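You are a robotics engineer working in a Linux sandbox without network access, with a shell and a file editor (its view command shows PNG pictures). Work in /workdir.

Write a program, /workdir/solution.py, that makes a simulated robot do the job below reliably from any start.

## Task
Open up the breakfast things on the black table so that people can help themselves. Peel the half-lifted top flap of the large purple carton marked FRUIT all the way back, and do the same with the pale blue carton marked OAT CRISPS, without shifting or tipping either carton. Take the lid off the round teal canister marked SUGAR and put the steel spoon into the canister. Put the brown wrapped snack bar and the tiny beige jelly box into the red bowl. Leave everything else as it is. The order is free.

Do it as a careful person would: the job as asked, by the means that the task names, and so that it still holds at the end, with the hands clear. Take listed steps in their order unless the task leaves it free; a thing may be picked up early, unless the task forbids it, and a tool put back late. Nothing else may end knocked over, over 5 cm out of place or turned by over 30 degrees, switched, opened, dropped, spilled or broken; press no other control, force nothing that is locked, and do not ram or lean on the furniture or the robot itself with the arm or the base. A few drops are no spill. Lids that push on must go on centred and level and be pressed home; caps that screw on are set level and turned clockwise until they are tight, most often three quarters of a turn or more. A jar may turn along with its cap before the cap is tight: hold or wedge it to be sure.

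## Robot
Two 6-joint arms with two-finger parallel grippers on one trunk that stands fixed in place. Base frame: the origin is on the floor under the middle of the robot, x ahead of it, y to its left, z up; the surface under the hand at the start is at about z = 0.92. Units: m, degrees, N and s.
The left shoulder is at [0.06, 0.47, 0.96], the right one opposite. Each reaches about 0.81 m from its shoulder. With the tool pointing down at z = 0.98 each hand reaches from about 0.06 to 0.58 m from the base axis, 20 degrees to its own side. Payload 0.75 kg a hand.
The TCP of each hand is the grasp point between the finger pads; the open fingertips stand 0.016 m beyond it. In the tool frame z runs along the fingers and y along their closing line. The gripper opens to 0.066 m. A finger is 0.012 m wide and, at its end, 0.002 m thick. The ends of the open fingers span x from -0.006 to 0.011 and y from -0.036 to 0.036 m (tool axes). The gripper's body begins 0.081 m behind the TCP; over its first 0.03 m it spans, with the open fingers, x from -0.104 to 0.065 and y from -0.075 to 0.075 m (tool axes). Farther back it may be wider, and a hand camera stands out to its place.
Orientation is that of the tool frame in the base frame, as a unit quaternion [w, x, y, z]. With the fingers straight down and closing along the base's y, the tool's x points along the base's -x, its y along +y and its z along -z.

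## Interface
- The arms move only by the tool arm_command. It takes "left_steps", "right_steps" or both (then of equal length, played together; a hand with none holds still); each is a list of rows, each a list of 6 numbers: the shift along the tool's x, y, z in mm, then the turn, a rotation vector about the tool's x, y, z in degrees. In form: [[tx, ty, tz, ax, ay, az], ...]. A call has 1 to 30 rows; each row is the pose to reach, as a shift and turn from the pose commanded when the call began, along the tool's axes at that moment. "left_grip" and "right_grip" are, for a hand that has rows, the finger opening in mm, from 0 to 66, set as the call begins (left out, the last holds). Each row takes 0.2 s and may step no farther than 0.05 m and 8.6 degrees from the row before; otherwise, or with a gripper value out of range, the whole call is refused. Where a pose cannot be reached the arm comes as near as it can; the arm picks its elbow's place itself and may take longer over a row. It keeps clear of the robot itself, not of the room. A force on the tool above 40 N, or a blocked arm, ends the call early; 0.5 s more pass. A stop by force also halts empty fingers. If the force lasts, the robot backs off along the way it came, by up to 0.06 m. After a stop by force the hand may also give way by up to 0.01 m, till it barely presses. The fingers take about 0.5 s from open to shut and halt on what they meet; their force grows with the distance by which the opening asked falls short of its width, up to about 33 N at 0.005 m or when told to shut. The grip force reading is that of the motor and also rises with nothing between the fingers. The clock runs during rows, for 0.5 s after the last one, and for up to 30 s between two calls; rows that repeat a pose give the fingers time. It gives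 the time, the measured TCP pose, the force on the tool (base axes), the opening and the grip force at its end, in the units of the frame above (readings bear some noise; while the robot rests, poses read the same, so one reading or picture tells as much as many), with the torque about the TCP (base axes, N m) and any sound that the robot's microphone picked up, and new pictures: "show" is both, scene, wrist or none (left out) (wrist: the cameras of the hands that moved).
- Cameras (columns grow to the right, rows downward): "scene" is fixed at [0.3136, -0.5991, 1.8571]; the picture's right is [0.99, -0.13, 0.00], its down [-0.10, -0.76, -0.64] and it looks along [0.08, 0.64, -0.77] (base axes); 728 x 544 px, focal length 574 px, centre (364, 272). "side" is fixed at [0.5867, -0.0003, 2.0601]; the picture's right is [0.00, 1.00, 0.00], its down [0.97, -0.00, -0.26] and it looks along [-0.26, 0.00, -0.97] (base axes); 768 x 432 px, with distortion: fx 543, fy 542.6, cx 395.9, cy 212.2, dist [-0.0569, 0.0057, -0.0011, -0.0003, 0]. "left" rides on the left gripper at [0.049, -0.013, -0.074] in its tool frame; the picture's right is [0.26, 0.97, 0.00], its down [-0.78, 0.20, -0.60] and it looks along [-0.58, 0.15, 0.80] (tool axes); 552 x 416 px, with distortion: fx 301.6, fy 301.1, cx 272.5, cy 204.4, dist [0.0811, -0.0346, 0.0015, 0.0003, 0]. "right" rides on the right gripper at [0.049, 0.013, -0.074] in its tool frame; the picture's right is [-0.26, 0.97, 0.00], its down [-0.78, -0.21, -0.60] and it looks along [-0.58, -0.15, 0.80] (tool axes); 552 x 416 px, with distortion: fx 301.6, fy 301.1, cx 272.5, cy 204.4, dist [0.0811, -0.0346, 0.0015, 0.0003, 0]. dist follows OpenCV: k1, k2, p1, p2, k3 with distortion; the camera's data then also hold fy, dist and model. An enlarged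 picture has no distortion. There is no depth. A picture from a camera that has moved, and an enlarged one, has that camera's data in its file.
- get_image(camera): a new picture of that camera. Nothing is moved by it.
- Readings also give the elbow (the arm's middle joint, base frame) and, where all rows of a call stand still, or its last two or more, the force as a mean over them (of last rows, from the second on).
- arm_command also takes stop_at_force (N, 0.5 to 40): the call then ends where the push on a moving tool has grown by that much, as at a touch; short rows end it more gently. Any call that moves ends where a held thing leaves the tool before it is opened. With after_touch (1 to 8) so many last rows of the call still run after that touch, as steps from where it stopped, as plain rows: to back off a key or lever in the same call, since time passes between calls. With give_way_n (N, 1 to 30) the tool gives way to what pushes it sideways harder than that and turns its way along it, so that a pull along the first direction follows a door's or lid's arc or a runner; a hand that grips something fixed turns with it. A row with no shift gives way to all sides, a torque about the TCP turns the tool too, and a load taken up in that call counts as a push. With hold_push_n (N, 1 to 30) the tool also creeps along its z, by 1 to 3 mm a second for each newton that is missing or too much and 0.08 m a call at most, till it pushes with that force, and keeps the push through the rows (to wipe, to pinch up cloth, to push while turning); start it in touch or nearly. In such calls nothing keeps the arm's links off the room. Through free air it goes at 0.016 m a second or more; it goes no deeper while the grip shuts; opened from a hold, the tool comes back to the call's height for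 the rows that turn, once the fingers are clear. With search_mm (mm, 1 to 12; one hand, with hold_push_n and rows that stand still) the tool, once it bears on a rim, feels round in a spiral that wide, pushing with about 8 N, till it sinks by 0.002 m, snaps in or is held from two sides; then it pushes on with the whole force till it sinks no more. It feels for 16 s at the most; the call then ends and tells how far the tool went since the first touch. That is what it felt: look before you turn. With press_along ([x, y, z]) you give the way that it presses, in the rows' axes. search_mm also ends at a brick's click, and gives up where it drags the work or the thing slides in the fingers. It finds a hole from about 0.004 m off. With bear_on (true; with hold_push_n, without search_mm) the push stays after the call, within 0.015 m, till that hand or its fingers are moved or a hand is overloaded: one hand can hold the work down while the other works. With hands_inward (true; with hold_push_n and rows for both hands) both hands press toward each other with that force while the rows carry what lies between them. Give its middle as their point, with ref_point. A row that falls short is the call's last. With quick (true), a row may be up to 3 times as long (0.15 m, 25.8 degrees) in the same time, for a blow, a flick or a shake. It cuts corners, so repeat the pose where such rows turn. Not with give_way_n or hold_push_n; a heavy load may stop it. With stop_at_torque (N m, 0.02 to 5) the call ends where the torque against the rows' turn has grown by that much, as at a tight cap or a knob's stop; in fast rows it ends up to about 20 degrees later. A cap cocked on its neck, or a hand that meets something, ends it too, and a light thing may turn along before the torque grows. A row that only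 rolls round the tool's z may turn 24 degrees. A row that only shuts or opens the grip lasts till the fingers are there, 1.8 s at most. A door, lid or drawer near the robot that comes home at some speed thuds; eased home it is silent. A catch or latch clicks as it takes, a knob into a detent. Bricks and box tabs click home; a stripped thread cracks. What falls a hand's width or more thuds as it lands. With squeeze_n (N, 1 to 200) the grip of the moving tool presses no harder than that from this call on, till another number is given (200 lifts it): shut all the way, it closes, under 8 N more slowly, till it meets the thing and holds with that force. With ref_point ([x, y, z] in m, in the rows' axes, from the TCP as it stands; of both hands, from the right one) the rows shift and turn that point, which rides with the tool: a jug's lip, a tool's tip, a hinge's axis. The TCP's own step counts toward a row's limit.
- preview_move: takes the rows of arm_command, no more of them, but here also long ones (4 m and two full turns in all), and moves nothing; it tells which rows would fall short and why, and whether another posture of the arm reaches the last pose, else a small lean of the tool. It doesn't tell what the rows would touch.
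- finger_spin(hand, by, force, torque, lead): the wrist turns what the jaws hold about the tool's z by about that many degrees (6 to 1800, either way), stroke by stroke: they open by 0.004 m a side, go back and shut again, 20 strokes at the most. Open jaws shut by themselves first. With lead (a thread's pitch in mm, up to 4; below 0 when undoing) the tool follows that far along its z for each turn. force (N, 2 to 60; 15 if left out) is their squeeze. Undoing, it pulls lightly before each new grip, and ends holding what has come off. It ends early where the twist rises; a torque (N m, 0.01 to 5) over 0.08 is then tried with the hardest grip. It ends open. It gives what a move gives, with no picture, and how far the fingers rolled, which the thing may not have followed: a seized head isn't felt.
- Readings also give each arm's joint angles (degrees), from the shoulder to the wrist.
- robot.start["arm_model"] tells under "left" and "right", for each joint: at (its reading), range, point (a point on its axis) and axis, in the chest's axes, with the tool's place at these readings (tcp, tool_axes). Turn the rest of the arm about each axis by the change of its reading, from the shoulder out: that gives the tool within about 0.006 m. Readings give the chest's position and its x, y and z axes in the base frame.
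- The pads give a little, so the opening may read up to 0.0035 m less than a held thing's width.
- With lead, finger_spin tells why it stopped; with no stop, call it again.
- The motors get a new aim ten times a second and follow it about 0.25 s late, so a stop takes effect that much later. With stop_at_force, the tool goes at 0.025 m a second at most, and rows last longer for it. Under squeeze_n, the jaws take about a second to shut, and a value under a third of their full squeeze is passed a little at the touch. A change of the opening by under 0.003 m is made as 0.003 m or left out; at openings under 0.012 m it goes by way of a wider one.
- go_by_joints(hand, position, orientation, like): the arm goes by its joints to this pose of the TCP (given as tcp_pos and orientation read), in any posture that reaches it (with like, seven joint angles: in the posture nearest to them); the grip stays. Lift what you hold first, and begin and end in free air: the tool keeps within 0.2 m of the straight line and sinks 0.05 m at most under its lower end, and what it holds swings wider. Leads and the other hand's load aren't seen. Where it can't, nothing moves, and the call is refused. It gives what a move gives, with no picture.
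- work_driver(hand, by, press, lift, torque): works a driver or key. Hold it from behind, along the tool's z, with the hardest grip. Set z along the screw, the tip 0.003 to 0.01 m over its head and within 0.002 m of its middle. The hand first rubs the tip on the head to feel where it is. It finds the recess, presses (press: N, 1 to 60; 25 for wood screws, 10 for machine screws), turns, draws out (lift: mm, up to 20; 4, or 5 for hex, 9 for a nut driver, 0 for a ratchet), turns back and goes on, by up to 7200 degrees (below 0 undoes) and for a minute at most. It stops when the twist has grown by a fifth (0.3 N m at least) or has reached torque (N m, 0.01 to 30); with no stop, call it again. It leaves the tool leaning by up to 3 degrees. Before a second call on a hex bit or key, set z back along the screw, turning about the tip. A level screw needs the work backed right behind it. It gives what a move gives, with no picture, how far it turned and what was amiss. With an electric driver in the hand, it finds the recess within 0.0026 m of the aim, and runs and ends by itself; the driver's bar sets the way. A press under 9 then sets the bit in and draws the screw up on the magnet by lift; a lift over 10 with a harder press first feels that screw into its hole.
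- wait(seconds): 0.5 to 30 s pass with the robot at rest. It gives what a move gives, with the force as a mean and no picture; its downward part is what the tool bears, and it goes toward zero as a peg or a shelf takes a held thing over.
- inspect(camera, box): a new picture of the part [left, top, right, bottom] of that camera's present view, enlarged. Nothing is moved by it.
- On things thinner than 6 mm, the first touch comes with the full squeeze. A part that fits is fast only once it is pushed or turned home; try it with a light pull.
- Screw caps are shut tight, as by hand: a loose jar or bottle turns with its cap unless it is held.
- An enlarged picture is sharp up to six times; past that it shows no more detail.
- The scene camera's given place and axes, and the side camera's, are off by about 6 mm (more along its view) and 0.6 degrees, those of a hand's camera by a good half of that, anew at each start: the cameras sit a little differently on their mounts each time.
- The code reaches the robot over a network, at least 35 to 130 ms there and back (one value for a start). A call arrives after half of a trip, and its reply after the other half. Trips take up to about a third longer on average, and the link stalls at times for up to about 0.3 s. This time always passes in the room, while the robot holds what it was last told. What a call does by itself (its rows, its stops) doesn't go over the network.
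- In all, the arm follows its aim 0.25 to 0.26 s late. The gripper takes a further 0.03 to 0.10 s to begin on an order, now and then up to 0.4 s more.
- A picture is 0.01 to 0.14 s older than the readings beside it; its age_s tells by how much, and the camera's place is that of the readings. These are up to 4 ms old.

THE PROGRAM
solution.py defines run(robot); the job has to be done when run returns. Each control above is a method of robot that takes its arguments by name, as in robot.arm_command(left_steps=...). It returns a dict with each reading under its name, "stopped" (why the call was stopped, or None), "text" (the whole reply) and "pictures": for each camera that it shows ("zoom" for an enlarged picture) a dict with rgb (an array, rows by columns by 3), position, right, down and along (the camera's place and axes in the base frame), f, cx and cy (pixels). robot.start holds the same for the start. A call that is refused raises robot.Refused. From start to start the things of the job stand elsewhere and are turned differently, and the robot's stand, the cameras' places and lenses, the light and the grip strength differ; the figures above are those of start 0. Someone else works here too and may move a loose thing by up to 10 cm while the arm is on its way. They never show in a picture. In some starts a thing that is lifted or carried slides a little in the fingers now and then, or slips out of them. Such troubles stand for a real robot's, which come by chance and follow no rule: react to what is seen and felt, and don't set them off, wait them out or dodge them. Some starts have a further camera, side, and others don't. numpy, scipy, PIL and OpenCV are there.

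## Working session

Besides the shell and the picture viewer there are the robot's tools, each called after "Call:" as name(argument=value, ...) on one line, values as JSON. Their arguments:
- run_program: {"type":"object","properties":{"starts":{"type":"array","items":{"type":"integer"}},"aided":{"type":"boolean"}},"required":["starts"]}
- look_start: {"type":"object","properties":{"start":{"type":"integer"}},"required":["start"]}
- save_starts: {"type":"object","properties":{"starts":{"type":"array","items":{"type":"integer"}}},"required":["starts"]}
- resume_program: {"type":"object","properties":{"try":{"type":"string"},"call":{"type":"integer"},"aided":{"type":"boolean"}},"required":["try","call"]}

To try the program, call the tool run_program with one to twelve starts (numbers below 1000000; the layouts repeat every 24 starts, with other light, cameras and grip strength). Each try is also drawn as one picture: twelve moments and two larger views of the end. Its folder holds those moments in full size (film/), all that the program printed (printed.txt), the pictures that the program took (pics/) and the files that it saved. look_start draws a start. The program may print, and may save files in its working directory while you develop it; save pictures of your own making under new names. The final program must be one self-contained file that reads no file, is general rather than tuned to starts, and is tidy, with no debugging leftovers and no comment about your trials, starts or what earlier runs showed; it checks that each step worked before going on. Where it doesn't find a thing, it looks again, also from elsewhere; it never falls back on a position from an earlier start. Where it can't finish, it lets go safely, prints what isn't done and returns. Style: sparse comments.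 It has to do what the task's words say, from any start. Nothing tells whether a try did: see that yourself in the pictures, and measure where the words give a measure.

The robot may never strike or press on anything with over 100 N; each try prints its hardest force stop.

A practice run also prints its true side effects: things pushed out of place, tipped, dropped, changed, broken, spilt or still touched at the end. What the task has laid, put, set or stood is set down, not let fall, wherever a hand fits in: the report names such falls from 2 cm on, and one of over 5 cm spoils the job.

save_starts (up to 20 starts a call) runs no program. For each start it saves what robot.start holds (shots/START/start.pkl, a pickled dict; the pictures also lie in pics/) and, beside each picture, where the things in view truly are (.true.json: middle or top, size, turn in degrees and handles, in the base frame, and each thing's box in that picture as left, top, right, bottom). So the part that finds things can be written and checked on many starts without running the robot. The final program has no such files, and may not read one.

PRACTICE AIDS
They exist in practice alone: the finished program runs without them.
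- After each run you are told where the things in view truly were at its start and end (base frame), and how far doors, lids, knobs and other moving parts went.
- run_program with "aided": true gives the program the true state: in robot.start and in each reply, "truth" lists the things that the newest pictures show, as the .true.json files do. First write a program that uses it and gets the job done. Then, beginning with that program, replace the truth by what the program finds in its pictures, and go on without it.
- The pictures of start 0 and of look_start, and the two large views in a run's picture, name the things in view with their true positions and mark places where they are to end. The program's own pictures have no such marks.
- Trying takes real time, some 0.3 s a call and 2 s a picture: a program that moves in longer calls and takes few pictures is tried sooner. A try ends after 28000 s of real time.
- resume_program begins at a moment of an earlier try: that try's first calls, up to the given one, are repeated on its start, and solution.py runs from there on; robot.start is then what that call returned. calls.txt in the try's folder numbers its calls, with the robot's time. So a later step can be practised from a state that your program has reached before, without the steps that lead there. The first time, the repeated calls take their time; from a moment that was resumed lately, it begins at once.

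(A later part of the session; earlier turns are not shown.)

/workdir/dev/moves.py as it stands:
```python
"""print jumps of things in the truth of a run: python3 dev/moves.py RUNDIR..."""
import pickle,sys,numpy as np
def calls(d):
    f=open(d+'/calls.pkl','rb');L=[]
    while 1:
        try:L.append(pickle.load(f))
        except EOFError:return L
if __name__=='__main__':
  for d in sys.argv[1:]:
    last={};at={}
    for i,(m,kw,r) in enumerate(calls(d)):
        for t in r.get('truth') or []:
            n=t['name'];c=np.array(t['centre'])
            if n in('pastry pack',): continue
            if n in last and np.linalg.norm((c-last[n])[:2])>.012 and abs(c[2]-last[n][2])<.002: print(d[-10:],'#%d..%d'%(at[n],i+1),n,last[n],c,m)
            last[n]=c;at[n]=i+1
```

View /workdir/view/m.png

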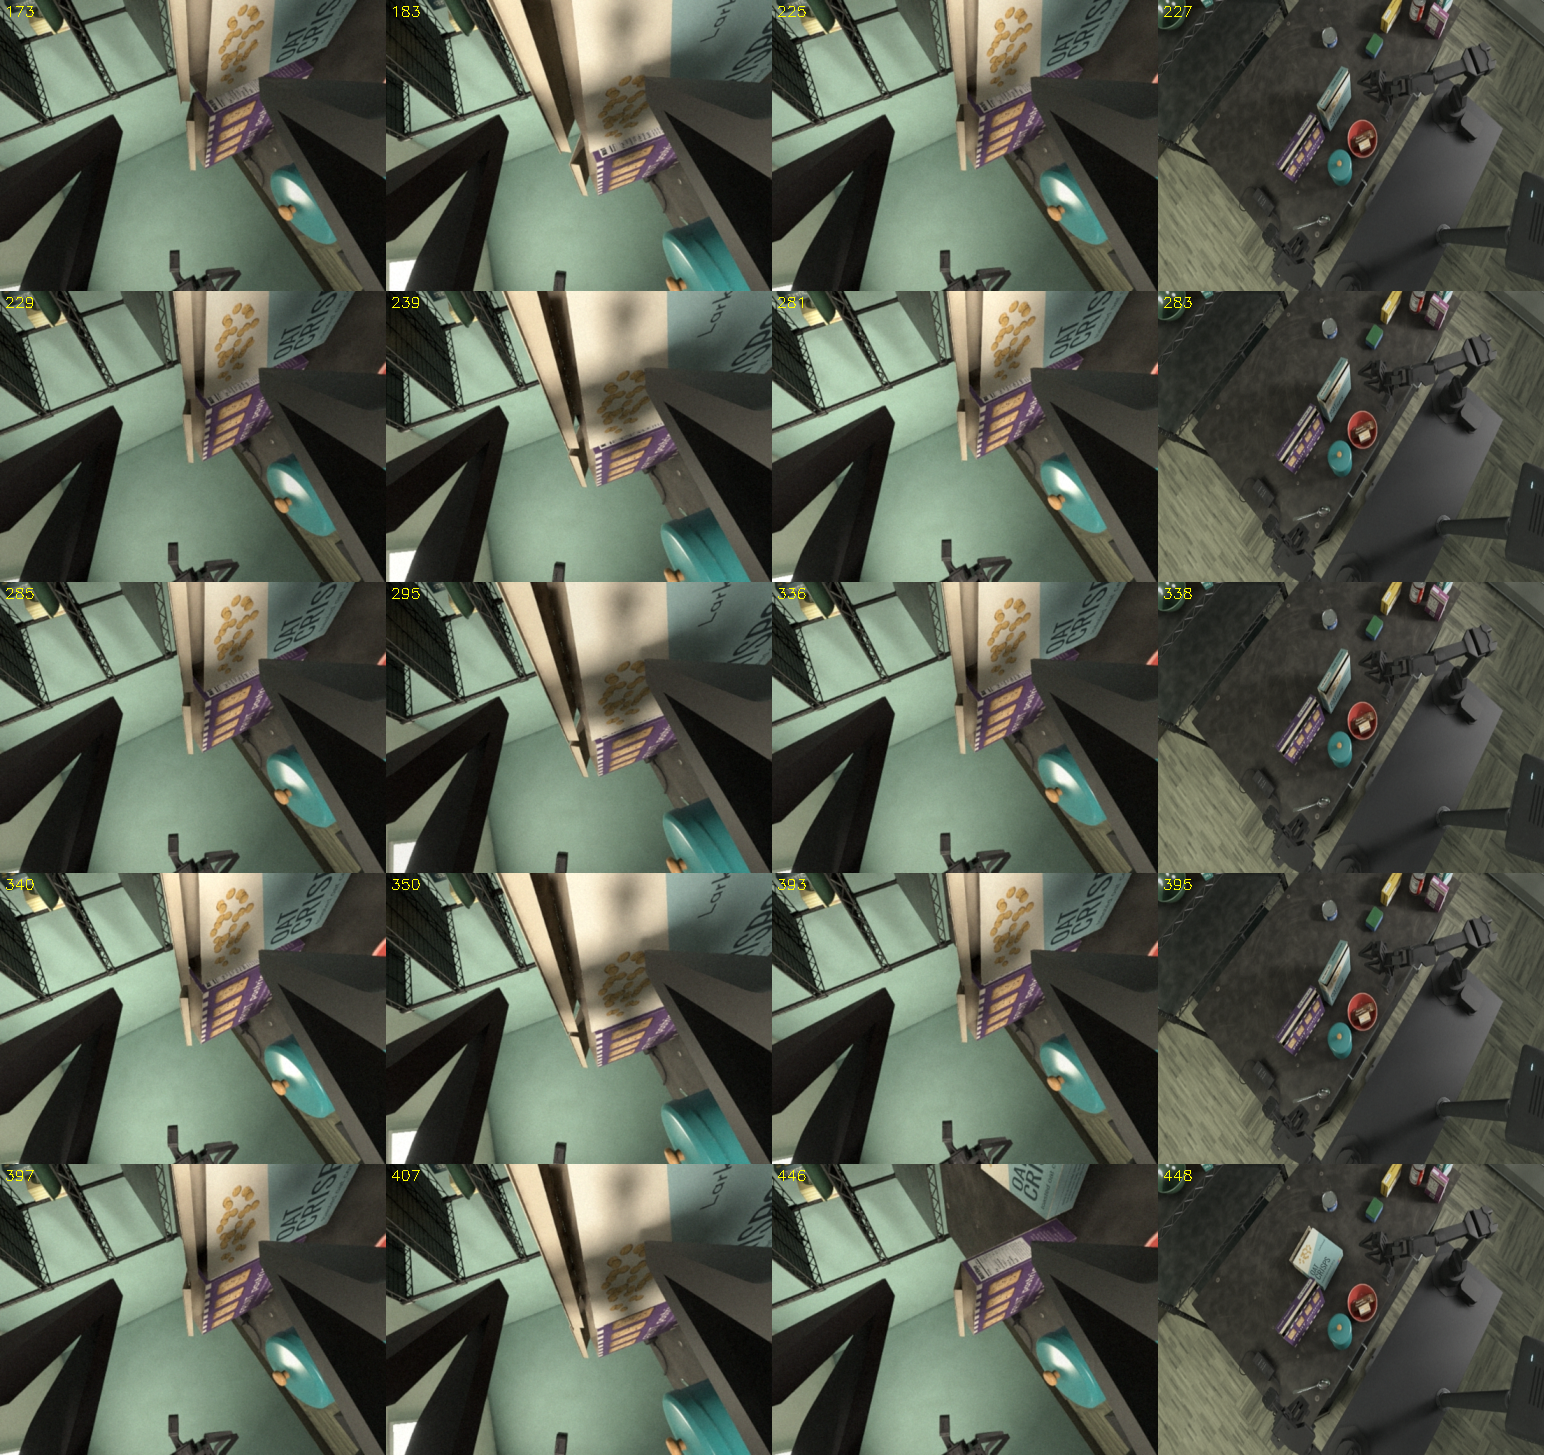

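```bash
cd /workdir && cat src/c_view.py src/d_find.py src/g_world.py
```

```text
# ---------------------------------------------------------------- pictures

# Hue range in degrees, saturation range, and least brightness as a multiple of the table's.
COLOURS = {'purple': (245, 300, 0.17, 1, 0.4), 'pale blue': (165, 225, 0.1, 0.38, 1.1),
           'teal': (165, 200, 0.38, 1, 0.5), 'red': (-15, 11, 0.3, 1, 0.6), 'brown': (12, 42, 0.28, 1, 0.6),
           'beige': (12, 55, 0.1, 0.42, 1.5), 'tan': (12, 55, 0.13, 0.42, 0.7)}


class View:
    """A picture without distortion, with its camera and its colour classes."""

    def __init__(self, picture):
        self.origin = np.array(picture['position'], float)
        self.axes = np.array([picture['right'], picture['down'], picture['along']], float)
        self.focal = np.array([picture['f'], picture.get('fy', picture['f'])])
        self.centre = np.array([picture['cx'], picture['cy']])
        rgb = np.asarray(picture['rgb'], np.float32)
        self.shape = rgb.shape[:2]
        self.hidden = np.zeros(self.shape, bool)
        if picture.get('dist') is not None:
            k = np.vstack([np.c_[np.diag(self.focal), self.centre], UP])
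            maps = cv2.initUndistortRectifyMap(k, np.array(picture['dist'], float), None, k, self.shape[::-1], cv2.CV_32FC1)
            self.hidden = cv2.remap(np.ones(self.shape, np.float32), *maps, cv2.INTER_LINEAR) < 0.99
            rgb = cv2.remap(rgb, *maps, cv2.INTER_LINEAR, borderMode=cv2.BORDER_REPLICATE)
        self.rgb = cv2.GaussianBlur(rgb, (0, 0), 0.7)
        self.tone = np.sqrt(self.rgb)
        self.masks = {}

    def depth(self, points):
        return (points - self.origin) @ self.axes[2]

    def pixel_size(self, point):
        return max(norm(point - self.origin), 0.1) / self.focal[0]

    def project(self, points):
        q = (points - self.origin) @ self.axes.T
        return np.clip(q[..., :2] / np.maximum(q[..., 2:], 0.01) * self.focal + self.centre, -9000, 9000)

    def on_plane(self, pixel, z):
        ray = np.append((np.asarray(pixel) - self.centre) / self.focal, 1) @ self.axes
        return self.origin + ray * (z - self.origin[2]) / min(ray[2], -1e-3)

    def sample(self, image, pixels, outside=0):
        u, v = (np.atleast_2d(pixels[..., k]).astype(np.float32) for k in (0, 1))
        return cv2.remap(np.asarray(image, np.float32), u, v, cv2.INTER_LINEAR, borderValue=(outside,) * 3)

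    def hull(self, points):
        return cv2.convexHull(np.int32(self.project(points) * 16))[:, 0]

    def region(self, points, grow=0.0):
        """Mask of the convex hull of the points, grown by a length in metres."""
        mask = np.zeros(self.shape, np.uint8)
        if self.depth(points).max() > 0.02:
            hull = self.hull(points)
            cv2.fillConvexPoly(mask, hull, 1, shift=4)
            if grow:
                cv2.polylines(mask, [hull], True, 1, int(2 * grow / self.pixel_size(points.mean(0))) + 1, shift=4)
        return mask > 0

    def silhouette(self, thing, grow=0.0):
        return np.any([self.region(thing.world(shell), grow) for shell in thing.shells()], axis=0)

    def total(self, image, points):
        hull = self.hull(points)
        low = np.clip(hull.min(0) // 16, 0, self.shape[::-1])
        high = np.clip(hull.max(0) // 16 + 2, 0, self.shape[::-1])
        if (high <= low).any() or self.depth(points[0]) < 0.02:
            return 0.0
        mask = np.zeros((high - low)[::-1], np.uint8)
        cv2.fillConvexPoly(mask, np.int32(hull - low * 16), 1, shift=4)
        return float((image[low[1]:high[1], low[0]:high[0]] * mask).sum())

    def hide_balls(self, centres, radii):
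        mask = self.hidden.astype(np.uint8)
        for pixel, depth, radius in zip(self.project(centres), self.depth(centres), radii):
            if depth > 0.05:
                cv2.circle(mask, tuple(np.int32(pixel)), int(radius * self.focal[0] / depth), 1, -1)
        self.hidden = mask > 0

    def classify(self):
        """Balance the colours on the table top and sort the pixels into classes."""
        self.table = self.region(block(0.74, 1.1, 0) + [0.62, -0.1, TABLE])
        pixels = self.rgb[self.table & ~self.hidden]
        pixels = pixels[(np.ptp(pixels, axis=1) < 0.25 * pixels.max(1)) & (pixels.max(1) < 125)]
        grey = np.median(pixels, 0) if len(pixels) > 3000 else np.array([68, 65, 61.0])
        glare = np.clip((self.rgb.max(2, keepdims=True) - 225) / 25, 0, 1)
        gain = grey.mean() / grey * (1 - glare) + glare
        self.balanced = np.float32(self.rgb * gain / np.clip(grey.mean(), 55, 75))
        hue, sat, val = cv2.split(cv2.cvtColor(self.balanced, cv2.COLOR_RGB2HSV))
        for name, (h0, h1, s0, s1, v0) in COLOURS.items():
            self.masks[name] = ((hue - h0) % 360 < h1 - h0) & (sat > s0) & (sat <= s1) & (val > v0)
        self.masks['beige'] |= (sat < 0.2) & (val > 2.4) & (~self.masks['pale blue'] | (self.rgb[..., 0] > self.rgb[..., 2]))
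        self.masks['bare'] = (sat * np.minimum(val, 1) < 0.13) & (val < 2.1)

    def contrast(self):
        """How far each pixel departs from its surroundings, where 1 is a clear departure."""
        if 'contrast' not in self.masks:
            shrink = min(1, (self.origin[2] - TABLE) * 1.1 / self.focal[0] / 0.0025)
            small = cv2.resize(np.uint8(np.clip(self.balanced * 60, 0, 255)), None, fx=shrink, fy=shrink, interpolation=cv2.INTER_AREA)
            around = cv2.resize(cv2.medianBlur(small, 23), self.shape[::-1]) / np.float32(60)
            change = np.log((self.balanced + 0.3) / (around + 0.3))
            light = change.mean(2)
            self.masks['contrast'] = np.maximum(light / 0.2, -light / 0.35) + norm(change - light[..., None]) / 0.12
        return self.masks['contrast']

    def evidence(self, colour):
        """Per pixel: +1 for a thing of this colour, -1 against it."""
        if colour == 'steel':
            return np.minimum(self.contrast(), 1) * 2 - 1
        weight = np.where(self.masks['bare'], -1, -0.3).astype(np.float32)
        if colour in ('purple', 'pale blue'):
            weight[self.masks['beige'] | self.masks['brown']] = 0.3
        if colour == 'pale blue':
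            weight[self.masks['purple'] | self.masks['teal']] = -0.6
        if colour == 'beige':
            weight[self.masks['tan']], weight[self.masks['red']] = 0.15, -1
        weight[self.masks[colour]] = 1
        if colour == 'pale blue':
            weight[~self.table & self.masks[colour]] = 0.2
        return weight

    def edges(self, pixels, normals, reach):
        """The offset along each normal to the clearest edge nearby, and whether there is one."""
        steps = np.arange(-reach - 0.75, reach + 0.8, 0.25)
        lines = pixels[:, None] + normals[:, None] * steps[:, None]
        tangents = normals[:, None, ::-1] * [1, -1]
        profile = sum(self.sample(self.tone, lines + k * tangents) for k in (-2, 0, 2)) / 3
        slope, steps = norm(profile[:, 6:] - profile[:, :-6]), steps[3:-3]
        k = (np.minimum(slope, 1 + slope / 4) * np.exp(-0.5 * (steps / reach) ** 2)).argmax(1)
        return steps[k], (slope.max(1) > 0.3) & (abs(steps[k]) < reach)

    def crease(self, ends, hidden):
        """How clear an edge runs between two points, in the part that is in sight."""
        line = self.project(np.linspace(*ends, 40))
        across = (line[-1] - line[0])[::-1] * [1, -1] / max(norm(line[-1] - line[0]), 1)
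        steps = np.r_[-1:1:5j] * max(1, 0.002 / self.pixel_size(ends.mean(0)))
        near, far = (self.sample(self.tone, line + (steps[:, None, None] + side) * across) for side in (-1, 1))
        seen = self.sample(hidden, line, 1)[0] < 0.5
        return (norm((near - far)[:, seen].sum(1)).max() * seen.sum()) ** 0.5 / len(line)

    def ridge(self, ends, hidden):
        """How clearly a thin bar between two points stands out from a ground that is alike on both its sides."""
        line = self.project(np.linspace(*ends, 24))
        along = line[-1] - line[0]
        across = along[::-1] * [0.009, -0.009] / max(norm(along), 1) / self.pixel_size(ends.mean(0))
        strips = np.array([line - across, line, line + across])
        seen = self.sample(hidden, strips, 1).max(0) < 0.5
        if seen.sum() < 7 or seen.mean() * norm(along) < 20:
            return 0.0
        left, middle, right = self.sample(self.tone, strips[:, seen])
        return np.median(np.minimum(norm(middle - left), norm(middle - right)) - norm(left - right))

    def contour(self, thing, hidden):
        """Points on the thing's visible outlines, as a mix of its corners, and their normals in the picture."""
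        shells = [thing.world(shell) for shell in thing.shells()]
        pieces = shells + [thing.world(detail) for detail in thing.details(thing.local(self.origin))]
        corners = np.vstack(pieces)
        mixes, normals, first = [np.zeros((0, len(corners)))], [np.zeros((0, 2))], 0
        for number, piece in enumerate(pieces):
            first += len(piece)
            if self.depth(piece).min() < 0.02:
                continue
            order = cv2.convexHull(np.float32(self.project(piece)), returnPoints=False)[:, 0] + first - len(piece)
            after = np.roll(order, -1)
            sides = self.project(corners[after]) - self.project(corners[order])
            length = np.r_[0, np.cumsum(norm(sides))]
            at = np.arange(2, length[-1], max(5, length[-1] / 200))
            k = np.searchsorted(length, at) - 1
            share = (at - length[k]) / norm(sides)[k]
            mix = np.zeros((len(at), len(corners)))
            mix[range(len(at)), order[k]], mix[range(len(at)), after[k]] = 1 - share, share
            normal = sides[k, ::-1] * [1, -1] / norm(sides)[k, None]
            covered = hidden
            if number < len(shells):
                covered = np.any([hidden] + [self.region(other) for other in shells if other is not piece], axis=0)
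            if len(at):
                pixels = self.project(mix @ corners)
                free = self.sample(covered, pixels + 3 * normal, 1)[0] + self.sample(hidden, pixels - 3 * normal, 1)[0] < 0.1
                mixes.append(mix[free])
                normals.append(normal[free])
        return np.vstack(mixes), np.vstack(normals)


class Search:
    """Fits the silhouette of one thing to the colours in some views, leaving out their hidden pixels."""

    def __init__(self, thing, views, hidden, within=9.0):
        self.thing, self.views, self.hidden, self.within = thing, views, hidden, within
        self.colour = COLOUR[thing.name]
        self.weights = [{colour: view.evidence(colour) * ~mask for _, colour, _ in thing.patches()}
                        for view, mask in zip(views, hidden)]
        self.turns = thing.name in ('bar', 'jelly', 'spoon')

    def at(self, x):
        return replace(self.thing, pos=np.array([x[0], x[1], self.thing.pos[2]]), yaw=x[2] if self.turns else self.thing.yaw)

    def allowed(self, pos, margin=0.0):
        return in_work_area(pos, margin) & (norm(pos[..., :2] - self.thing.pos[:2]) < self.within + margin)

    def score(self, x):
        thing = self.at(x)
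        return sum(weight * view.total(weights[colour], points) * view.pixel_size(thing.pos) ** 1.5
                   for points, colour, weight in thing.patches() for view, weights in zip(self.views, self.weights))

    def refine(self, pos, yaw, levels=4):
        n = 3 if self.turns else 2
        return climb(self.score, [pos[0], pos[1], yaw][:n], [0.008, 0.008, 0.12][:n], levels)

    def marks(self, thing):
        """For each view: how well the thing fills its silhouette without spilling over, and its share and pixels in sight."""
        patches = [(points, weight) for points, colour, weight in thing.patches() if colour == self.colour]
        marks = np.zeros((len(self.views), 3))
        for mark, view, weights, hidden in zip(marks, self.views, self.weights, self.hidden):
            inside, core, wider = np.zeros((3, *view.shape), bool)
            area = 0
            for points, weight in patches:
                inside = inside | view.region(points) if weight > 0 else inside & ~view.region(points)
                core |= view.region(points, 0.005)
                wider |= view.region(points, 0.014)
                area += np.sign(weight) * cv2.contourArea(view.hull(points)) / 256
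            seen, rim = inside & ~hidden, wider & ~core & ~hidden
            if seen.sum() > 40 and rim.sum() > 10:
                fill = np.clip(weights[self.colour][seen] * 0.8 + 0.4, 0, 1).mean()
                spill = np.clip(weights[self.colour][rim] * 1.4 - 0.4, 0, 1).mean()
                mark[:] = fill - spill, min(1, seen.sum() / max(area, 1)), seen.sum()
                if thing.name == 'spoon':
                    ridge = max(view.ridge(thing.world([(-0.088, y, 0.002), (0.01, y, 0.013)]), hidden) for y in (-0.002, 0, 0.002))
                    mark[0] += 0.15 * np.clip(ridge - 0.8, -1.8, 0.7)
        return marks

    def judge(self, x):
        thing = self.at(x)
        quality, share, _ = self.marks(thing).T
        weight = share ** 2 / [view.pixel_size(thing.pos) for view in self.views]
        return replace(thing, quality=quality @ weight / max(weight.sum(), 1e-9), seen=share.max())

    def gain(self, fit):
        """How much better a fit is than the thing's known place, in the views that show both."""
        old, new = self.marks(self.thing), self.marks(fit)
        weight = np.minimum(old, new)[:, 1] ** 2 / [view.pixel_size(fit.pos) for view in self.views]
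        return (new - old)[:, 0] @ weight / max(weight.sum(), 1e-9)

    def blob_seeds(self, view, weight):
        mask = cv2.morphologyEx(np.uint8(weight > 0.9), cv2.MORPH_OPEN, np.ones((2, 2)))
        _, _, stats, middles = cv2.connectedComponentsWithStats(cv2.morphologyEx(mask, cv2.MORPH_CLOSE, np.ones((5, 5))))
        height = (TABLE + self.thing.outline()[:, 2].max()) / 2
        found = []
        for k in 1 + np.argsort(-stats[1:, cv2.CC_STAT_AREA])[:30]:
            pos = view.on_plane(middles[k], height)
            if stats[k, cv2.CC_STAT_AREA] * view.pixel_size(pos) ** 2 > 2.5e-4 and self.allowed(pos, 0.05):
                found.append(pos)
        return [(pos, yaw * DEG) for pos in found[:5] for yaw in ((0, 60, 120) if self.turns else (0,))]

    def spoon_seeds(self, cell=0.002):
        """Matched filter on the table plane: contrast along the spoon and none beside it."""
        plane = table_grid(cell, 0.1) + UP * 0.008
        flat = sum(view.sample(weights[self.colour], view.project(plane)) * (view.depth(plane) > 0.02)
                   for view, weights in zip(self.views, self.weights))
        found = []
        for yaw in np.arange(0, 360, 6) * DEG:
            kernel = np.zeros((121, 121), np.float32)
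            for points, _, weight in replace(self.thing, pos=np.zeros(3), yaw=yaw).patches():
                hull = cv2.convexHull(np.int32((points[:, 1::-1] / cell + 60) * 16))
                kernel += weight * cv2.fillConvexPoly(np.zeros(kernel.shape, np.uint8), hull, 1, shift=4)
< truncated lines 267-293 >
...n fit.quality * min(1, fit.seen / 0.7) ** 0.5


# ---------------------------------------------------------------- what is where

LANDMARKS = ('bowl', 'canister', 'fruit')
GOOD_FIT = {'bowl': 0.55, 'canister': 0.5, 'fruit': 0.35, 'oat': 0.4, 'lid': 0.35, 'bar': 0.35, 'jelly': 0.55, 'spoon': 0.55}
VESSELS = {'bar': ('bowl', 0.028, 0.045), 'jelly': ('bowl', 0.016, 0.055), 'lid': ('canister', LID_SEAT, 0.035)}


class World:
    """Estimates the places of the things and the errors of all cameras together, as one Kalman filter."""

    def __init__(self, robot):
        self.robot, self.things, self.aligned, self.pushed = robot, {}, set(), set()
        self.arms = {name: Arm(robot, name, self.things) for name in ('left', 'right')}
        self.fixed = [name for name in robot.start['pictures'] if name in ('scene', 'side')]
        self.cameras = {**self.arms, **{name: FixedCamera(name) for name in self.fixed}}
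        self.models = {name: Thing(name, UP * TABLE, size=SIZES.get(name, ())) for name in COLOUR}
        spreads = {**{name: camera.spread for name, camera in self.cameras.items()}, **{name: np.ones(4) for name in COLOUR}}
        self.cov = np.diag(np.concatenate(list(spreads.values())) ** 2)
        ends = np.cumsum([len(spread) for spread in spreads.values()])
        self.pending = np.zeros(len(self.cov))
        self.index = {name: np.arange(end - len(spread), end) for (name, spread), end in zip(spreads.items(), ends)}

    def put(self, thing, spread=0.03):
        """Enter a thing at a new and still uncertain place."""
        k = self.index[thing.name]
        self.things[thing.name] = thing
        self.cov[k], self.cov[:, k], self.pending[k] = 0, 0, 0
        self.cov[k, k] = np.array([spread, spread, 0.03 if thing.name in CARTONS else 0.3, 0.03]) ** 2

    def snap(self, name):
        camera = self.cameras[name]
        view = View(self.robot.get_image(camera=name)['pictures'][name])
        view.camera, view.reading = camera, camera.reading(view)
        view.origin, view.axes = camera.place(view.reading, camera.error)
        for arm in self.arms.values():
            if arm is camera:
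                view.opening, view.load = arm.opening, arm.load
            else:
                centres, radii = arm.balls(arm.joints)
                view.hide_balls(centres, radii + 0.012)
        return view

    def prepare(self, view):
        camera = view.camera
        view.origin, view.axes = camera.place(view.reading, camera.error)
        if camera.name in self.arms:
            pos, axes = forward(camera.base(), view.reading + camera.error[:6])[:2]
            load = [] if view.load is None else [(view.load, 0.008)]
            for points, grow in [(finger(view.opening, side), 0.0015) for side in (-1, 1)] + load:
                view.hidden |= view.region(points @ axes.T + pos, grow)
        view.classify()

    def hidden(self, view, thing, everything=False):
        """The pixels of a view in which other things stand before this one, or anywhere."""
        foot = np.array([[*view.origin[:2], TABLE + 0.01]])
        before = [other for name, other in self.things.items() if name not in (thing.name, thing.inside)
                  and (everything or other.inside == thing.name or other.gap(foot) < thing.gap(foot))]
        return np.any([view.hidden] + [view.silhouette(other, 0.004) for other in before], axis=0)

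    def search(self, thing, views, everything=False, within=9.0):
        return Search(thing, views, [self.hidden(view, thing, everything) for view in views], within)

    def align(self, views):
        """First bearings for cameras that may still be some degrees off."""
        sightings = []
        for name in LANDMARKS:
            model = self.things.get(name, self.models[name])
            fits = [(view, Search(model, [view], [view.hidden]).anywhere()) for view in views]
            fits = [(view, fit) for view, fit in fits if merit(fit) > GOOD_FIT[name] and fit.seen > 0.45]
            if fits:
                middle = np.median([fit.pos for _, fit in fits], axis=0)
                if name not in self.things:
                    self.put(min((fit for _, fit in fits), key=lambda fit: norm(fit.pos - middle)))
                sightings += [(view, fit) for view, fit in fits if norm(fit.pos - self.things[name].pos) < 0.08]
        self.adjust(views, sightings)
        self.aligned |= {view.camera.name for view, _ in sightings}

    def shown(self, thing, views):
        """How well the thing fits in each of the views that should show it."""
        return [quality for quality, share, pixels in self.search(thing, views).marks(thing) if share > 0.2 or pixels > 1000]

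    def locate(self, name, views):
        """Whether the views show the thing, at its last place or at a new one."""
        known, need = self.things.get(name), GOOD_FIT[name]
        if not known:
            return self.discover(self.models[name], views)
        shown = self.shown(known, views)
        if not shown:
            return name in LANDMARKS and self.discover(known, views, 0.16)
        search = self.search(known, views)
        still, fit = search.judge([*known.pos[:2], known.yaw]), search.nearby()
        if fit.quality > need and fit.seen > 0.45 and search.gain(fit) > 0.13:
            self.put(fit)
            return True
        faint = need + 0.1 if known.covered and name != 'spoon' else 0.4
        return still.quality > need or self.discover(known, views, 0.16) or max(shown) > faint

    def discover(self, last, views, within=9.0):
        """Look for a thing at a new place: on the table, or else in or on the vessel that can take it."""
        name = last.name
        homes = [(replace(last, pos=np.r_[last.pos[:2], TABLE], inside=''), within)]
        vessel, height, play = VESSELS.get(name, ('', 0, 0))
        if vessel in self.things:
            homes.append((replace(last, pos=self.things[vessel].pos + UP * height, inside=vessel), play))
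        sizes = [SIZES[name], tuple(np.take(SIZES[name], [0, 2, 1]))] if name == 'jelly' else [last.size]
        for model, radius in homes:
            fits = [self.search(replace(model, size=size), views, True, radius).anywhere() if name not in LANDMARKS
                    else Search(model, views, [view.hidden for view in views], radius).anywhere() for size in sizes]
            fit = max(fits, key=lambda fit: merit(fit) + 0.08 * (fit.size == sizes[0]))
            core = (fit.outline() + fit.outline().mean(0)) / 2
            free = fit.inside or all(other.gap(core).min() > -0.006 for other in self.things.values() if other.name != name)
            if merit(fit) > GOOD_FIT[name] + 0.05 and fit.seen > 0.45 and free:
                self.put(fit)
                return True
        return False

    def lose(self, thing):
        """Forget where a thing is, apart from a hint."""
        self.things.pop(thing.name, None)
        self.models[thing.name] = replace(thing, pos=np.r_[thing.pos[:2], TABLE], inside='')

    def find_flap(self, name, views):
        """Set a flap to the angle at which it covers bare card, and its own edge and that of its tab show."""
        carton, k = self.things[name], self.index[name][3]
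        masks, half = [self.hidden(view, carton) for view in views], carton.size[1] / 2 - 0.01
        cards = [np.where(view.masks['beige'] | view.masks['brown'], 0.1 + 0.9 * view.table, -1) * 10 * view.pixel_size(carton.pos) ** 1.5
                 * ~(mask | view.region(carton.world(block(*carton.size)))) for view, mask in zip(views, masks)]

        def score(each):
            edges = [each.world([(x, -half, z), (x, half, z)]) for x, z in each.flap_section()[1:]]
            return sum(view.total(card, each.world(each.shells()[1])) + sum(view.crease(edge, mask) for edge in edges)
                       for view, card, mask in zip(views, cards, masks))
        self.things[name] = max((replace(carton, flap=angle) for angle in np.arange(30, 173) * DEG), key=score)
        self.cov[k], self.cov[:, k], self.cov[k, k] = 0, 0, 0.02 ** 2

    def study(self, views, names):
        """Update the estimate from these views; returns the names of the things that they show."""
        for view in views:
            self.prepare(view)
            k = self.index[view.camera.name]
            self.cov[k, k] += view.camera.drift ** 2
        if any(view.camera.name not in self.aligned for view in views):
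            self.align(views)
        found = [name for name in COLOUR if name in names and self.locate(name, views)]
        for name in found:
            k = self.index[name]
            self.cov[k, k] += np.array([0.001, 0.001, 0.005, 0]) ** 2
            if name in self.pushed:
                self.cov[k, k] += np.array([0.008, 0.002, 0.02, 0]) ** 2
                self.find_flap(name, views)
                self.pushed.remove(name)
        sightings = []
        for name, thing in self.things.items():
            if name in found or name in LANDMARKS + CARTONS:
                sightings += [(view, thing) for view, (quality, share, pixels) in zip(views, self.search(thing, views).marks(thing))
                              if (share > 0.15 or pixels > 1000) and quality > (0.2 if name in found else GOOD_FIT[name])]
        self.cov, self.pending = self.adjust(views, sightings), 0 * self.pending
        return found

    def adjust(self, views, sightings):
        """Move cameras and things until the outlines lie on the edges in the views. Returns the new covariance."""
        prior = np.linalg.inv(self.cov)
        masks = [self.hidden(view, thing) for view, thing in sightings]
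        for turn_number, reach in enumerate((10, 10, 7, 5, 3, 2, 2)):
            normal, pull = prior.copy(), -prior @ self.pending
            for (view, first), hidden in zip(sightings, masks):
                k = np.r_[self.index[view.camera.name], self.index[first.name]]
                slopes, misses = self.edge_terms(view, first if turn_number == 0 else None, first.name, hidden, reach)
                normal[np.ix_(k, k)] += slopes.T @ slopes
                pull[k] += slopes.T @ misses
            step = np.linalg.solve(normal, pull)
            self.pending += step
            for name, camera in self.cameras.items():
                camera.error = camera.error + step[self.index[name]]
            for name, thing in self.things.items():
                self.things[name] = thing.shifted(step[self.index[name]])
        for view in views:
            view.origin, view.axes = view.camera.place(view.reading, view.camera.error)
        return np.linalg.inv(normal)

    def edge_terms(self, view, guess, name, hidden, reach):
        """Weighted distances from one outline to its edges, and their slopes over the camera's and the thing's values."""
        camera, thing = view.camera, self.things[name]
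        view.origin, view.axes = camera.place(view.reading, camera.error)
        guess = guess or thing
        mix, normals = view.contour(guess, hidden)
        if len(mix) < 8:
            return np.zeros((0, len(camera.error) + 4)), np.zeros(0)
        eye, moved = guess.local(view.origin), copy(view)

        def across(change, base=thing):
            moved.origin, moved.axes = camera.place(view.reading, camera.error + change[:-4])
            each = base.shifted(change[-4:])
            return (moved.project(mix @ each.world(np.vstack(each.shells() + each.details(eye)))) * normals).sum(1)

        steps = np.eye(len(camera.error) + 4) * 1e-5
        corners = guess.world(np.vstack(guess.shells() + guess.details(eye)))
        offsets, found = view.edges(view.project(mix @ corners), normals, reach)
        now = across(0 * steps[0])
        slopes = np.transpose([across(step) - now for step in steps]) / 1e-5
        misses = across(0 * steps[0], guess) + offsets - now
        noise = np.hypot(0.6, 0.0007 / view.pixel_size(thing.pos)) * max(1, len(mix) / 25) ** 0.5
        weight = found / noise / np.hypot(1, offsets / (reach / 3.5))
        return slopes * weight[:, None], misses * weight

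    def shows_handle(self, view):
        """Whether something thin leans in the canister."""
        canister = self.things['canister']
        hidden = np.float32(view.hidden | ~view.region(canister.world(SHAPES['rim'])))
        return any(view.ridge(canister.world(np.array([(0.007, skew, 0.055), (0.047, 0, 0.14)]) @ rot(2, angle).T), hidden) > 0.55
                   for angle, skew in product(np.arange(0, 360, 2) * DEG, (0, -0.008, 0.008, -0.016, 0.016)))

    def spoon_turn(self, arm, hold, before, after):
        """How far the held spoon has turned between the fingers. Its scoop is a spot that differs between earlier and later views."""
        (pos, axes), angles = arm.pose, np.arange(-80, 81, 4) * DEG
        scores = np.zeros(len(angles))
        for old, view in zip(before, after):
            sharp, soft = (cv2.GaussianBlur(view.tone - old.tone, (0, 0), blur) for blur in (0.8, 2.5))
            change, shown = np.minimum(2 * norm(sharp - soft), 1), ~(view.hidden | old.hidden)
            for k, angle in enumerate(angles):
                scoop = pos + (SHAPES['scoop'] - hold.point) @ hold.squared @ rot(1, angle) @ axes.T
                inside, around = view.region(scoop, 0.002), view.region(scoop, 0.02) & ~view.region(scoop, 0.008) & shown
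                if inside.any() and around.any():
                    scores[k] += (change[inside & shown] - change[around].mean()).sum() / inside.sum()
        return angles[scores.argmax()] if scores.max() > 0.42 else 0.0

    def clutter(self, views, radius, cell=0.002):
        """Points on the table's plane, and how unlike bare table a disc around each looks. Lone lines count little."""
        plane = table_grid(cell, 0.15)
        total, weights = 0, 1
        for view in views:
            pixels = view.project(plane)
            hidden = np.any([view.hidden] + [view.silhouette(thing, 0.004) for thing in self.things.values()], axis=0)
            shown = ndimage.binary_erosion((view.sample(hidden, pixels, 1) < 0.1) & (view.depth(plane) > 0.02), iterations=4)
            colour = np.log(view.sample(view.balanced, pixels) + 0.05)
            light = ndimage.grey_opening(colour.mean(2), 11)
            tint = norm(cv2.blur(colour - colour.mean(2, keepdims=True), (7, 7)))
            rough = ndimage.gaussian_gradient_magnitude(light, 1.5) / cell
            odd = np.clip(np.max([tint / 0.03 - 1.3, rough / 40 - 0.2, light / 0.2 - 3], axis=0), 0, 1)
            weight = shown * 0.02 / view.pixel_size(plane.mean((0, 1)))
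            total, weights = total + weight * odd, weights + weight
        dense = np.clip(ndimage.gaussian_filter(total / weights, 0.012 / cell) / 0.1 - 1.1, 0, 1.5)
        disc = cv2.getStructuringElement(cv2.MORPH_ELLIPSE, (2 * int(radius / cell) + 1,) * 2)
        return plane[::5, ::5], cv2.filter2D((0.4 * total + 0.2) / weights + dense, -1, disc / disc.sum())[::5, ::5]
```

```bash
cd /workdir && cat dev/rec.py dev/e9.py dev/t_push.py dev/build.py && python3 dev/build.py dev/rec.py dev/e9.py && cat runs/035_start120/printed.txt runs/035_start116/printed.txt
```

```text
import pickle,time,copy as _cp
class Rec:
    """dev wrapper: logs calls, truth, and World state before each study"""
    def __init__(s,robot):
        s._r=robot;s.start=robot.start;s.Refused=robot.Refused;s.f=open('dev.txt','w');s.truth={};s.n=0;s.take(robot.start)
    def take(s,r):
        for t in r.get('truth') or []: s.truth[t['name']]=t
    def say(s,*a): print(*a,file=s.f,flush=True)
    def __getattr__(s,m):
        def call(**kw):
            r=getattr(s._r,m)(**kw);s.n+=1;s.take(r);s.last=r
            with open('calls.pkl','ab') as f: pickle.dump((m,kw,{k:v for k,v in r.items() if k not in('pictures',)}),f)
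            if m=='get_image': s.pic=r['pictures'][kw['camera']];s.say('#%d pic %s'%(s.n,kw['camera']))
            elif m=='arm_command':
                h='left' if 'left_steps' in kw else 'right'
                s.say('#%d t%.0f %s rows%d end%s grip%s -> tcp%s F%s op%.4f gf%.0f %s %s'%(s.n,r['time_s'],h[0],len(kw[h+'_steps']),np.round(kw[h+'_steps'][-1],1).tolist(),kw.get(h+'_grip'),np.round(r[h+'_tcp_pos'],4).tolist(),np.round(r[h+'_force']).tolist(),r[h+'_opening'],r[h+'_grasp_force'],r['stopped'] or '',[l for l in r['text'].split('\n') if 'sound' in l or 'heard' in l] or ''))
            return r
        return call
TN={'fruit':'pastry box flap','oat':'oat cereal box flap','canister':'canister','bowl':'bowl','bar':'snack bar','jelly':'jelly box','spoon':'spoon','lid':'lid'}
def _err(R,W,names):
    out=[]
    for n in names:
        t=W.things.get(n);T=R.truth.get(TN[n])
        if t is None or T is None: out.append(n+'?');continue
        if n in CARTONS:
            c=np.array(T['pivot'])-[t.size[0]/2,0,0];out.append('%s %d,%d/%.0f fl%.0f(%.0f) piv%s'%(n,*np.round((t.pos-c)[:2]*1000),t.yaw/DEG,t.flap/DEG,T['now'],T['pivot']))
        else: out.append('%s %d,%d/%.0f'%(n,*np.round((t.pos[:2]-T['centre'][:2])*1000),wrap(t.yaw/DEG-T['yaw'],360 if n=='spoon' else 180) if t.size else 0))
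    return ' | '.join(out)
def _hook():
    snap0,study0,sb0=World.snap,World.study,Setback.__init__
    def snap(W,name):
        v=snap0(W,name);v.raw=(name,{**W.robot.pic},{h:(a.read,a.opening,a.load) for h,a in W.arms.items()});return v
    def study(W,views,names,*a,**k):
        R=W.robot
        state=dict(things={n:vars(t) for n,t in W.things.items()},cov=W.cov,pending=W.pending,aligned=W.aligned,err={n:c.error for n,c in W.cameras.items()},lens={n:c.error[12:] for n,c in W.arms.items()})
        pickle.dump((state,[v.raw for v in views],list(names),R.truth),open('study_%03d.pkl'%R.n,'wb'))
        t0=time.process_time();f=study0(W,views,names,*a,**k)
        R.say('  study%d %s found %s :: %s cpu%.1f'%(R.n,list(names),f,_err(R,W,[n for n in COLOUR if n in names]),time.process_time()-t0));return f
    World.snap,World.study=snap,study
_hook()
def dev(robot):
    R=Rec(robot);pickle.dump(robot.start,open('start.pkl','wb'));return R
def run(robot):
    Job(dev(robot)).run()
"""believed tip (x,z from hinge) : true flap angle / pivot shift, through each first oat push"""
from replay import *
import replay
from moves import calls
def pushes(pat,want='oat'):
  for d in sorted(glob.glob('runs/%s_start*'%pat)):
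    L=calls(d);replay.rdir=lambda s:d
    for n in sorted(int(f[-7:-4]) for f in glob.glob(d+'/study_*.pkl')):
        if not all(m=='arm_command' for m,_,_ in L[n:n+22]): continue
        J,views,names,truth=restore(0,n)
        if names!=[want]: continue
        J.world.study(views,names);k=names[0];arm=views[0].camera;c=J.things[k];out=[];p0=None
        for m,kw,r in L[n:]:
            if m!='arm_command': break
            T=[t for t in r['truth'] if t['name']==TN[k]+' flap'][0];arm.note(r);pos,axes=arm.pose;p0=p0 or T['pivot']
            x,y,z=c.local(pos+axes@flap_tip(arm,axes))-np.multiply(c.size,[.5,0,1])
            out.append((x*1000,z*1000,T['now'],*(np.subtract(T['pivot'],p0)*1000)))
        yield d,np.array(out)[:-3],(y,np.arctan2(axes[1,2],axes[0,2])/DEG,norm(pos-arm.shoulder));break
if __name__=='__main__':
  R=list(pushes(sys.argv[1]));pickle.dump(R,open('/tmp/push.pkl','wb'))
  for d,A,st in R:
    A=A[(A[:,2]>41)&(A[:,2]<140)][:18]
    print(d[7:].replace('start',''),'y%.0f az%.0f r%.2f'%(st[0]*1000,st[1],st[2]),' '.join('%.0f,%.0f:%.0f%s'%(x,z,a,'/%.0f'%dx if abs(dx)>1.5 else '') for x,z,a,dx,dy,dz in A))
import glob,sys
src=''.join(open(f).read() for f in sorted(glob.glob('/workdir/src/*.py')))
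open('/workdir/dev/sol.py','w').write(src)
if len(sys.argv)>1:
    open('/workdir/solution.py','w').write(src+''.join('\n'+open(f).read() for f in sys.argv[1:] if f!='final'))
Setback: neither arm can get at the spoon
Setback: neither arm can get at the spoon
Setback: neither arm can get at the spoon
Not done: spoon into the canister.
Setback: the left arm stopped in row 13 (left hand): the force on the tool passed its limit at 40 N (the readings are from after the stop); the commanded pose is now the measured one
All done.
```

Call:
run_program(starts=[121,116,120], aided=true)

```text
start 121: the program ran to its end; ended at 1529 s after 1300 calls; force stops 0; side effects: oat box was pushed out of place; oat box flap was not taken as far as it goes; picture: runs/036_start121/film.png
truly, at the start (base frame, m): pastry box flap middle [0.552, 0.216, 1.13], turned to 39.6 degrees (shut 0.0, open 170.0); oat cereal box flap middle [0.552, -0.034, 1.135], turned to 39.8 degrees (shut 0.0, open 170.0); canister middle [0.364, 0.15, 0.987], turned -11.0 degrees; spoon middle [0.357, 0.392, 0.929], turned -130.0 degrees; snack bar middle [0.37, -0.167, 0.931], turned -13.0 degrees; bowl middle [0.357, -0.012, 0.946], turned -86.0 degrees; jelly box middle [0.434, -0.291, 0.945], turned 28.0 degrees; raisin box middle [0.347, -0.688, 0.987], turned 0.0 degrees; can of soup middle [0.478, -0.69, 0.975], turned -70.0 degrees; lid middle [0.364, 0.15, 1.063], turned -11.0 degrees; pastry pack middle [0.539, 0.27, 0.994], turned -90.0 degrees; sponge middle [0.57, -0.395, 0.936]; shortbread box middle [0.583, -0.575, 0.957], turned -87.0 degrees; pastry pack middle [0.561, 0.27, 0.994], turned -90.0 degrees; camera power brick middle [0.595, 0.485, 0.935],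 turned -90.0 degrees; rice cake box middle [0.365, -0.816, 1.005], turned -96.0 degrees
truly, at the end (base frame, m): pastry box flap middle [0.606, 0.216, 1.117], turned to 170.0 degrees (shut 0.0, open 170.0); oat cereal box flap middle [0.515, -0.027, 1.133], turned to 34.6 degrees (shut 0.0, open 170.0); canister middle [0.365, 0.151, 0.987], turned -10.0 degrees; spoon middle [0.381, 0.134, 1.01], turned 136.0 degrees; snack bar middle [0.355, -0.015, 0.961], turned 58.0 degrees; bowl middle [0.356, -0.012, 0.946], turned -85.0 degrees; jelly box middle [0.33, 0.004, 0.965], turned 58.0 degrees; raisin box middle [0.347, -0.688, 0.987], turned 0.0 degrees; lid middle [0.441, 0.303, 0.942], turned -29.0 degrees; can of soup middle [0.478, -0.69, 0.975], turned -70.0 degrees; sponge middle [0.57, -0.395, 0.936]; pastry pack middle [0.539, 0.27, 0.994], turned -90.0 degrees; shortbread box middle [0.583, -0.575, 0.957], turned -87.0 degrees; pastry pack middle [0.561, 0.27, 0.994], turned -90.0 degrees; camera power brick middle [0.595, 0.485, 0.935], turned -90.0 degrees; rice cake box middle [0.365, -0.816, 1.005], turned -96.0 degrees
truly, parts that move: pastry box flap turns from 0 (shut) to 170 (open) degrees: 39.6 at the start, 39.6 to 170 on the way, 170 at the end; oat cereal box flap turns from 0 (shut) to 170 (open) degrees: 39.8 at the start, 13.1 to 72.3 on the way, 34.6 at the end; right table drawer slides from 0 (shut) to 330 (open) mm: 0 at the start, 0 to 0 on the way, 0 at the end; left table drawer slides from 0 (shut) to 330 (open) mm: 0 at the start, 0 to 0 on the way, 0 at the end
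Setback: the bar has moved
Setback: the right arm stopped in row 5 (right hand): the held thing left the tool; the commanded pose is now the measured one
Not done: flap of the oat carton.

start 116: the program ran to its end; ended at 470 s after 359 calls; force stops 1, the hardest at 40 N; side effects: none; picture: runs/036_start116/film.png
truly, at the start (base frame, m): pastry box flap middle [0.552, 0.119, 1.13], turned to 39.6 degrees (shut 0.0, open 170.0); oat cereal box flap middle [0.552, -0.131, 1.135], turned to 39.8 degrees (shut 0.0, open 170.0); canister middle [0.372, 0.051, 0.987], turned -102.0 degrees; spoon middle [0.314, 0.237, 0.929], turned 63.0 degrees; snack bar middle [0.411, -0.335, 0.931], turned -76.0 degrees; bowl middle [0.408, -0.126, 0.946], turned 80.0 degrees; jelly box middle [0.623, -0.27, 0.945], turned -72.0 degrees; raisin box middle [0.347, -0.688, 0.987], turned 0.0 degrees; can of soup middle [0.478, -0.69, 0.975], turned -70.0 degrees; sponge middle [0.57, -0.395, 0.936]; shortbread box middle [0.583, -0.575, 0.957], turned -87.0 degrees; camera power brick middle [0.595, 0.485, 0.935], turned -90.0 degrees; rice cake box middle [0.365, -0.816, 1.005], turned -96.0 degrees; right table drawer middle [0.425, -0.48, 0.781], slid to 0.0 (shut 0.0, open 0.33); camera mains cord middle [0.416, 0.574, 0.761]; pastry pack middle [0.561, 0.173, 0.994], turned -90.0 degrees
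truly, at the end (base frame, m): pastry box flap middle [0.606, 0.118, 1.117], turned to 170.0 degrees (shut 0.0, open 170.0); oat cereal box flap middle [0.602, -0.131, 1.124], turned to 169.8 degrees (shut 0.0, open 170.0); canister middle [0.372, 0.051, 0.987], turned -102.0 degrees; spoon middle [0.385, 0.033, 1.009], turned 121.0 degrees; snack bar middle [0.405, -0.125, 0.962], turned -136.0 degrees; bowl middle [0.408, -0.126, 0.946], turned 80.0 degrees; jelly box middle [0.43, -0.146, 0.962], turned -138.0 degrees; raisin box middle [0.347, -0.688, 0.987], turned 0.0 degrees; can of soup middle [0.478, -0.69, 0.975], turned -70.0 degrees; sponge middle [0.57, -0.395, 0.936]; shortbread box middle [0.583, -0.575, 0.957], turned -87.0 degrees; camera power brick middle [0.595, 0.485, 0.935], turned -90.0 degrees; rice cake box middle [0.365, -0.816, 1.005], turned -96.0 degrees; right table drawer middle [0.425, -0.48, 0.781], slid to 0.0 (shut 0.0, open 0.33); pastry pack middle [0.539, 0.172, 0.994], turned -90.0 degrees; pastry pack middle [0.561, 0.172, 0.994], turned -90.0 degrees
truly, parts that move: pastry box flap turns from 0 (shut) to 170 (open) degrees: 39.6 at the start, 39.6 to 170 on the way, 170 at the end; oat cereal box flap turns from 0 (shut) to 170 (open) degrees: 39.8 at the start, 39.8 to 169.8 on the way, 169.8 at the end; right table drawer slides from 0 (shut) to 330 (open) mm: 0 at the start, 0 to 0 on the way, 0 at the end; left table drawer slides from 0 (shut) to 330 (open) mm: 0 at the start, 0 to 0 on the way, 0 at the end
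Setback: the left arm stopped in row 12 (left hand): the force on the tool passed its limit at 40 N (the readings are from after the stop); the commanded pose is now the measured one
All done.

start 120: the program ran to its end; ended at 339 s after 297 calls; force stops 0; side effects: none; picture: runs/036_start120/film.png
truly, at the start (base frame, m): pastry box flap middle [0.552, 0.208, 1.13], turned to 39.6 degrees (shut 0.0, open 170.0); oat cereal box flap middle [0.552, -0.042, 1.135], turned to 39.8 degrees (shut 0.0, open 170.0); canister middle [0.386, 0.162, 0.987], turned 76.0 degrees; spoon middle [0.343, 0.324, 0.929], turned 164.0 degrees; snack bar middle [0.341, -0.225, 0.931], turned 60.0 degrees; bowl middle [0.364, -0.055, 0.946], turned 172.0 degrees; jelly box middle [0.565, -0.3, 0.945], turned -176.0 degrees; lid middle [0.386, 0.162, 1.063], turned 76.0 degrees; sponge middle [0.57, -0.495, 0.936]; pastry pack middle [0.539, 0.262, 0.994], turned -90.0 degrees; raisin box middle [0.347, -0.788, 0.987], turned 0.0 degrees; pastry pack middle [0.561, 0.262, 0.994], turned -90.0 degrees; camera power brick middle [0.595, 0.385, 0.935], turned -90.0 degrees; pastry box middle [0.55, 0.208, 1.015], turned -90.0 degrees; shortbread box middle [0.583, -0.675, 0.957], turned -87.0 degrees; can of soup middle [0.478, -0.79, 0.975], turned -70.0 degrees
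truly, at the end (base frame, m): pastry box flap middle [0.607, 0.208, 1.117], turned to 169.9 degrees (shut 0.0, open 170.0); oat cereal box flap middle [0.603, -0.043, 1.124], turned to 170.0 degrees (shut 0.0, open 170.0); canister middle [0.386, 0.162, 0.987], turned 76.0 degrees; spoon middle [0.343, 0.324, 0.929], turned 164.0 degrees; snack bar middle [0.368, -0.052, 0.962], turned 58.0 degrees; bowl middle [0.365, -0.053, 0.946], turned 172.0 degrees; jelly box middle [0.339, -0.039, 0.963], turned -124.0 degrees; lid middle [0.407, 0.393, 0.942], turned 96.0 degrees; sponge middle [0.57, -0.495, 0.936]; pastry pack middle [0.539, 0.262, 0.994], turned -90.0 degrees; raisin box middle [0.347, -0.788, 0.987], turned 0.0 degrees; pastry pack middle [0.561, 0.262, 0.994], turned -90.0 degrees; camera power brick middle [0.595, 0.385, 0.935], turned -90.0 degrees; pastry box middle [0.55, 0.208, 1.015], turned -90.0 degrees; shortbread box middle [0.583, -0.675, 0.957], turned -87.0 degrees; can of soup middle [0.478, -0.79, 0.975], turned -70.0 degrees
truly, parts that move: pastry box flap turns from 0 (shut) to 170 (open) degrees: 39.6 at the start, 39.6 to 169.9 on the way, 169.9 at the end; oat cereal box flap turns from 0 (shut) to 170 (open) degrees: 39.8 at the start, 39.8 to 170 on the way, 170 at the end; right table drawer slides from 0 (shut) to 330 (open) mm: 0 at the start, 0 to 0 on the way, 0 at the end; left table drawer slides from 0 (shut) to 330 (open) mm: 0 at the start, 0 to 0 on the way, 0 at the end
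Setback: the jelly has moved
Setback: neither arm can get at the spoon
Setback: neither arm can get at the spoon
Setback: neither arm can get at the spoon
Not done: spoon into the canister.
```

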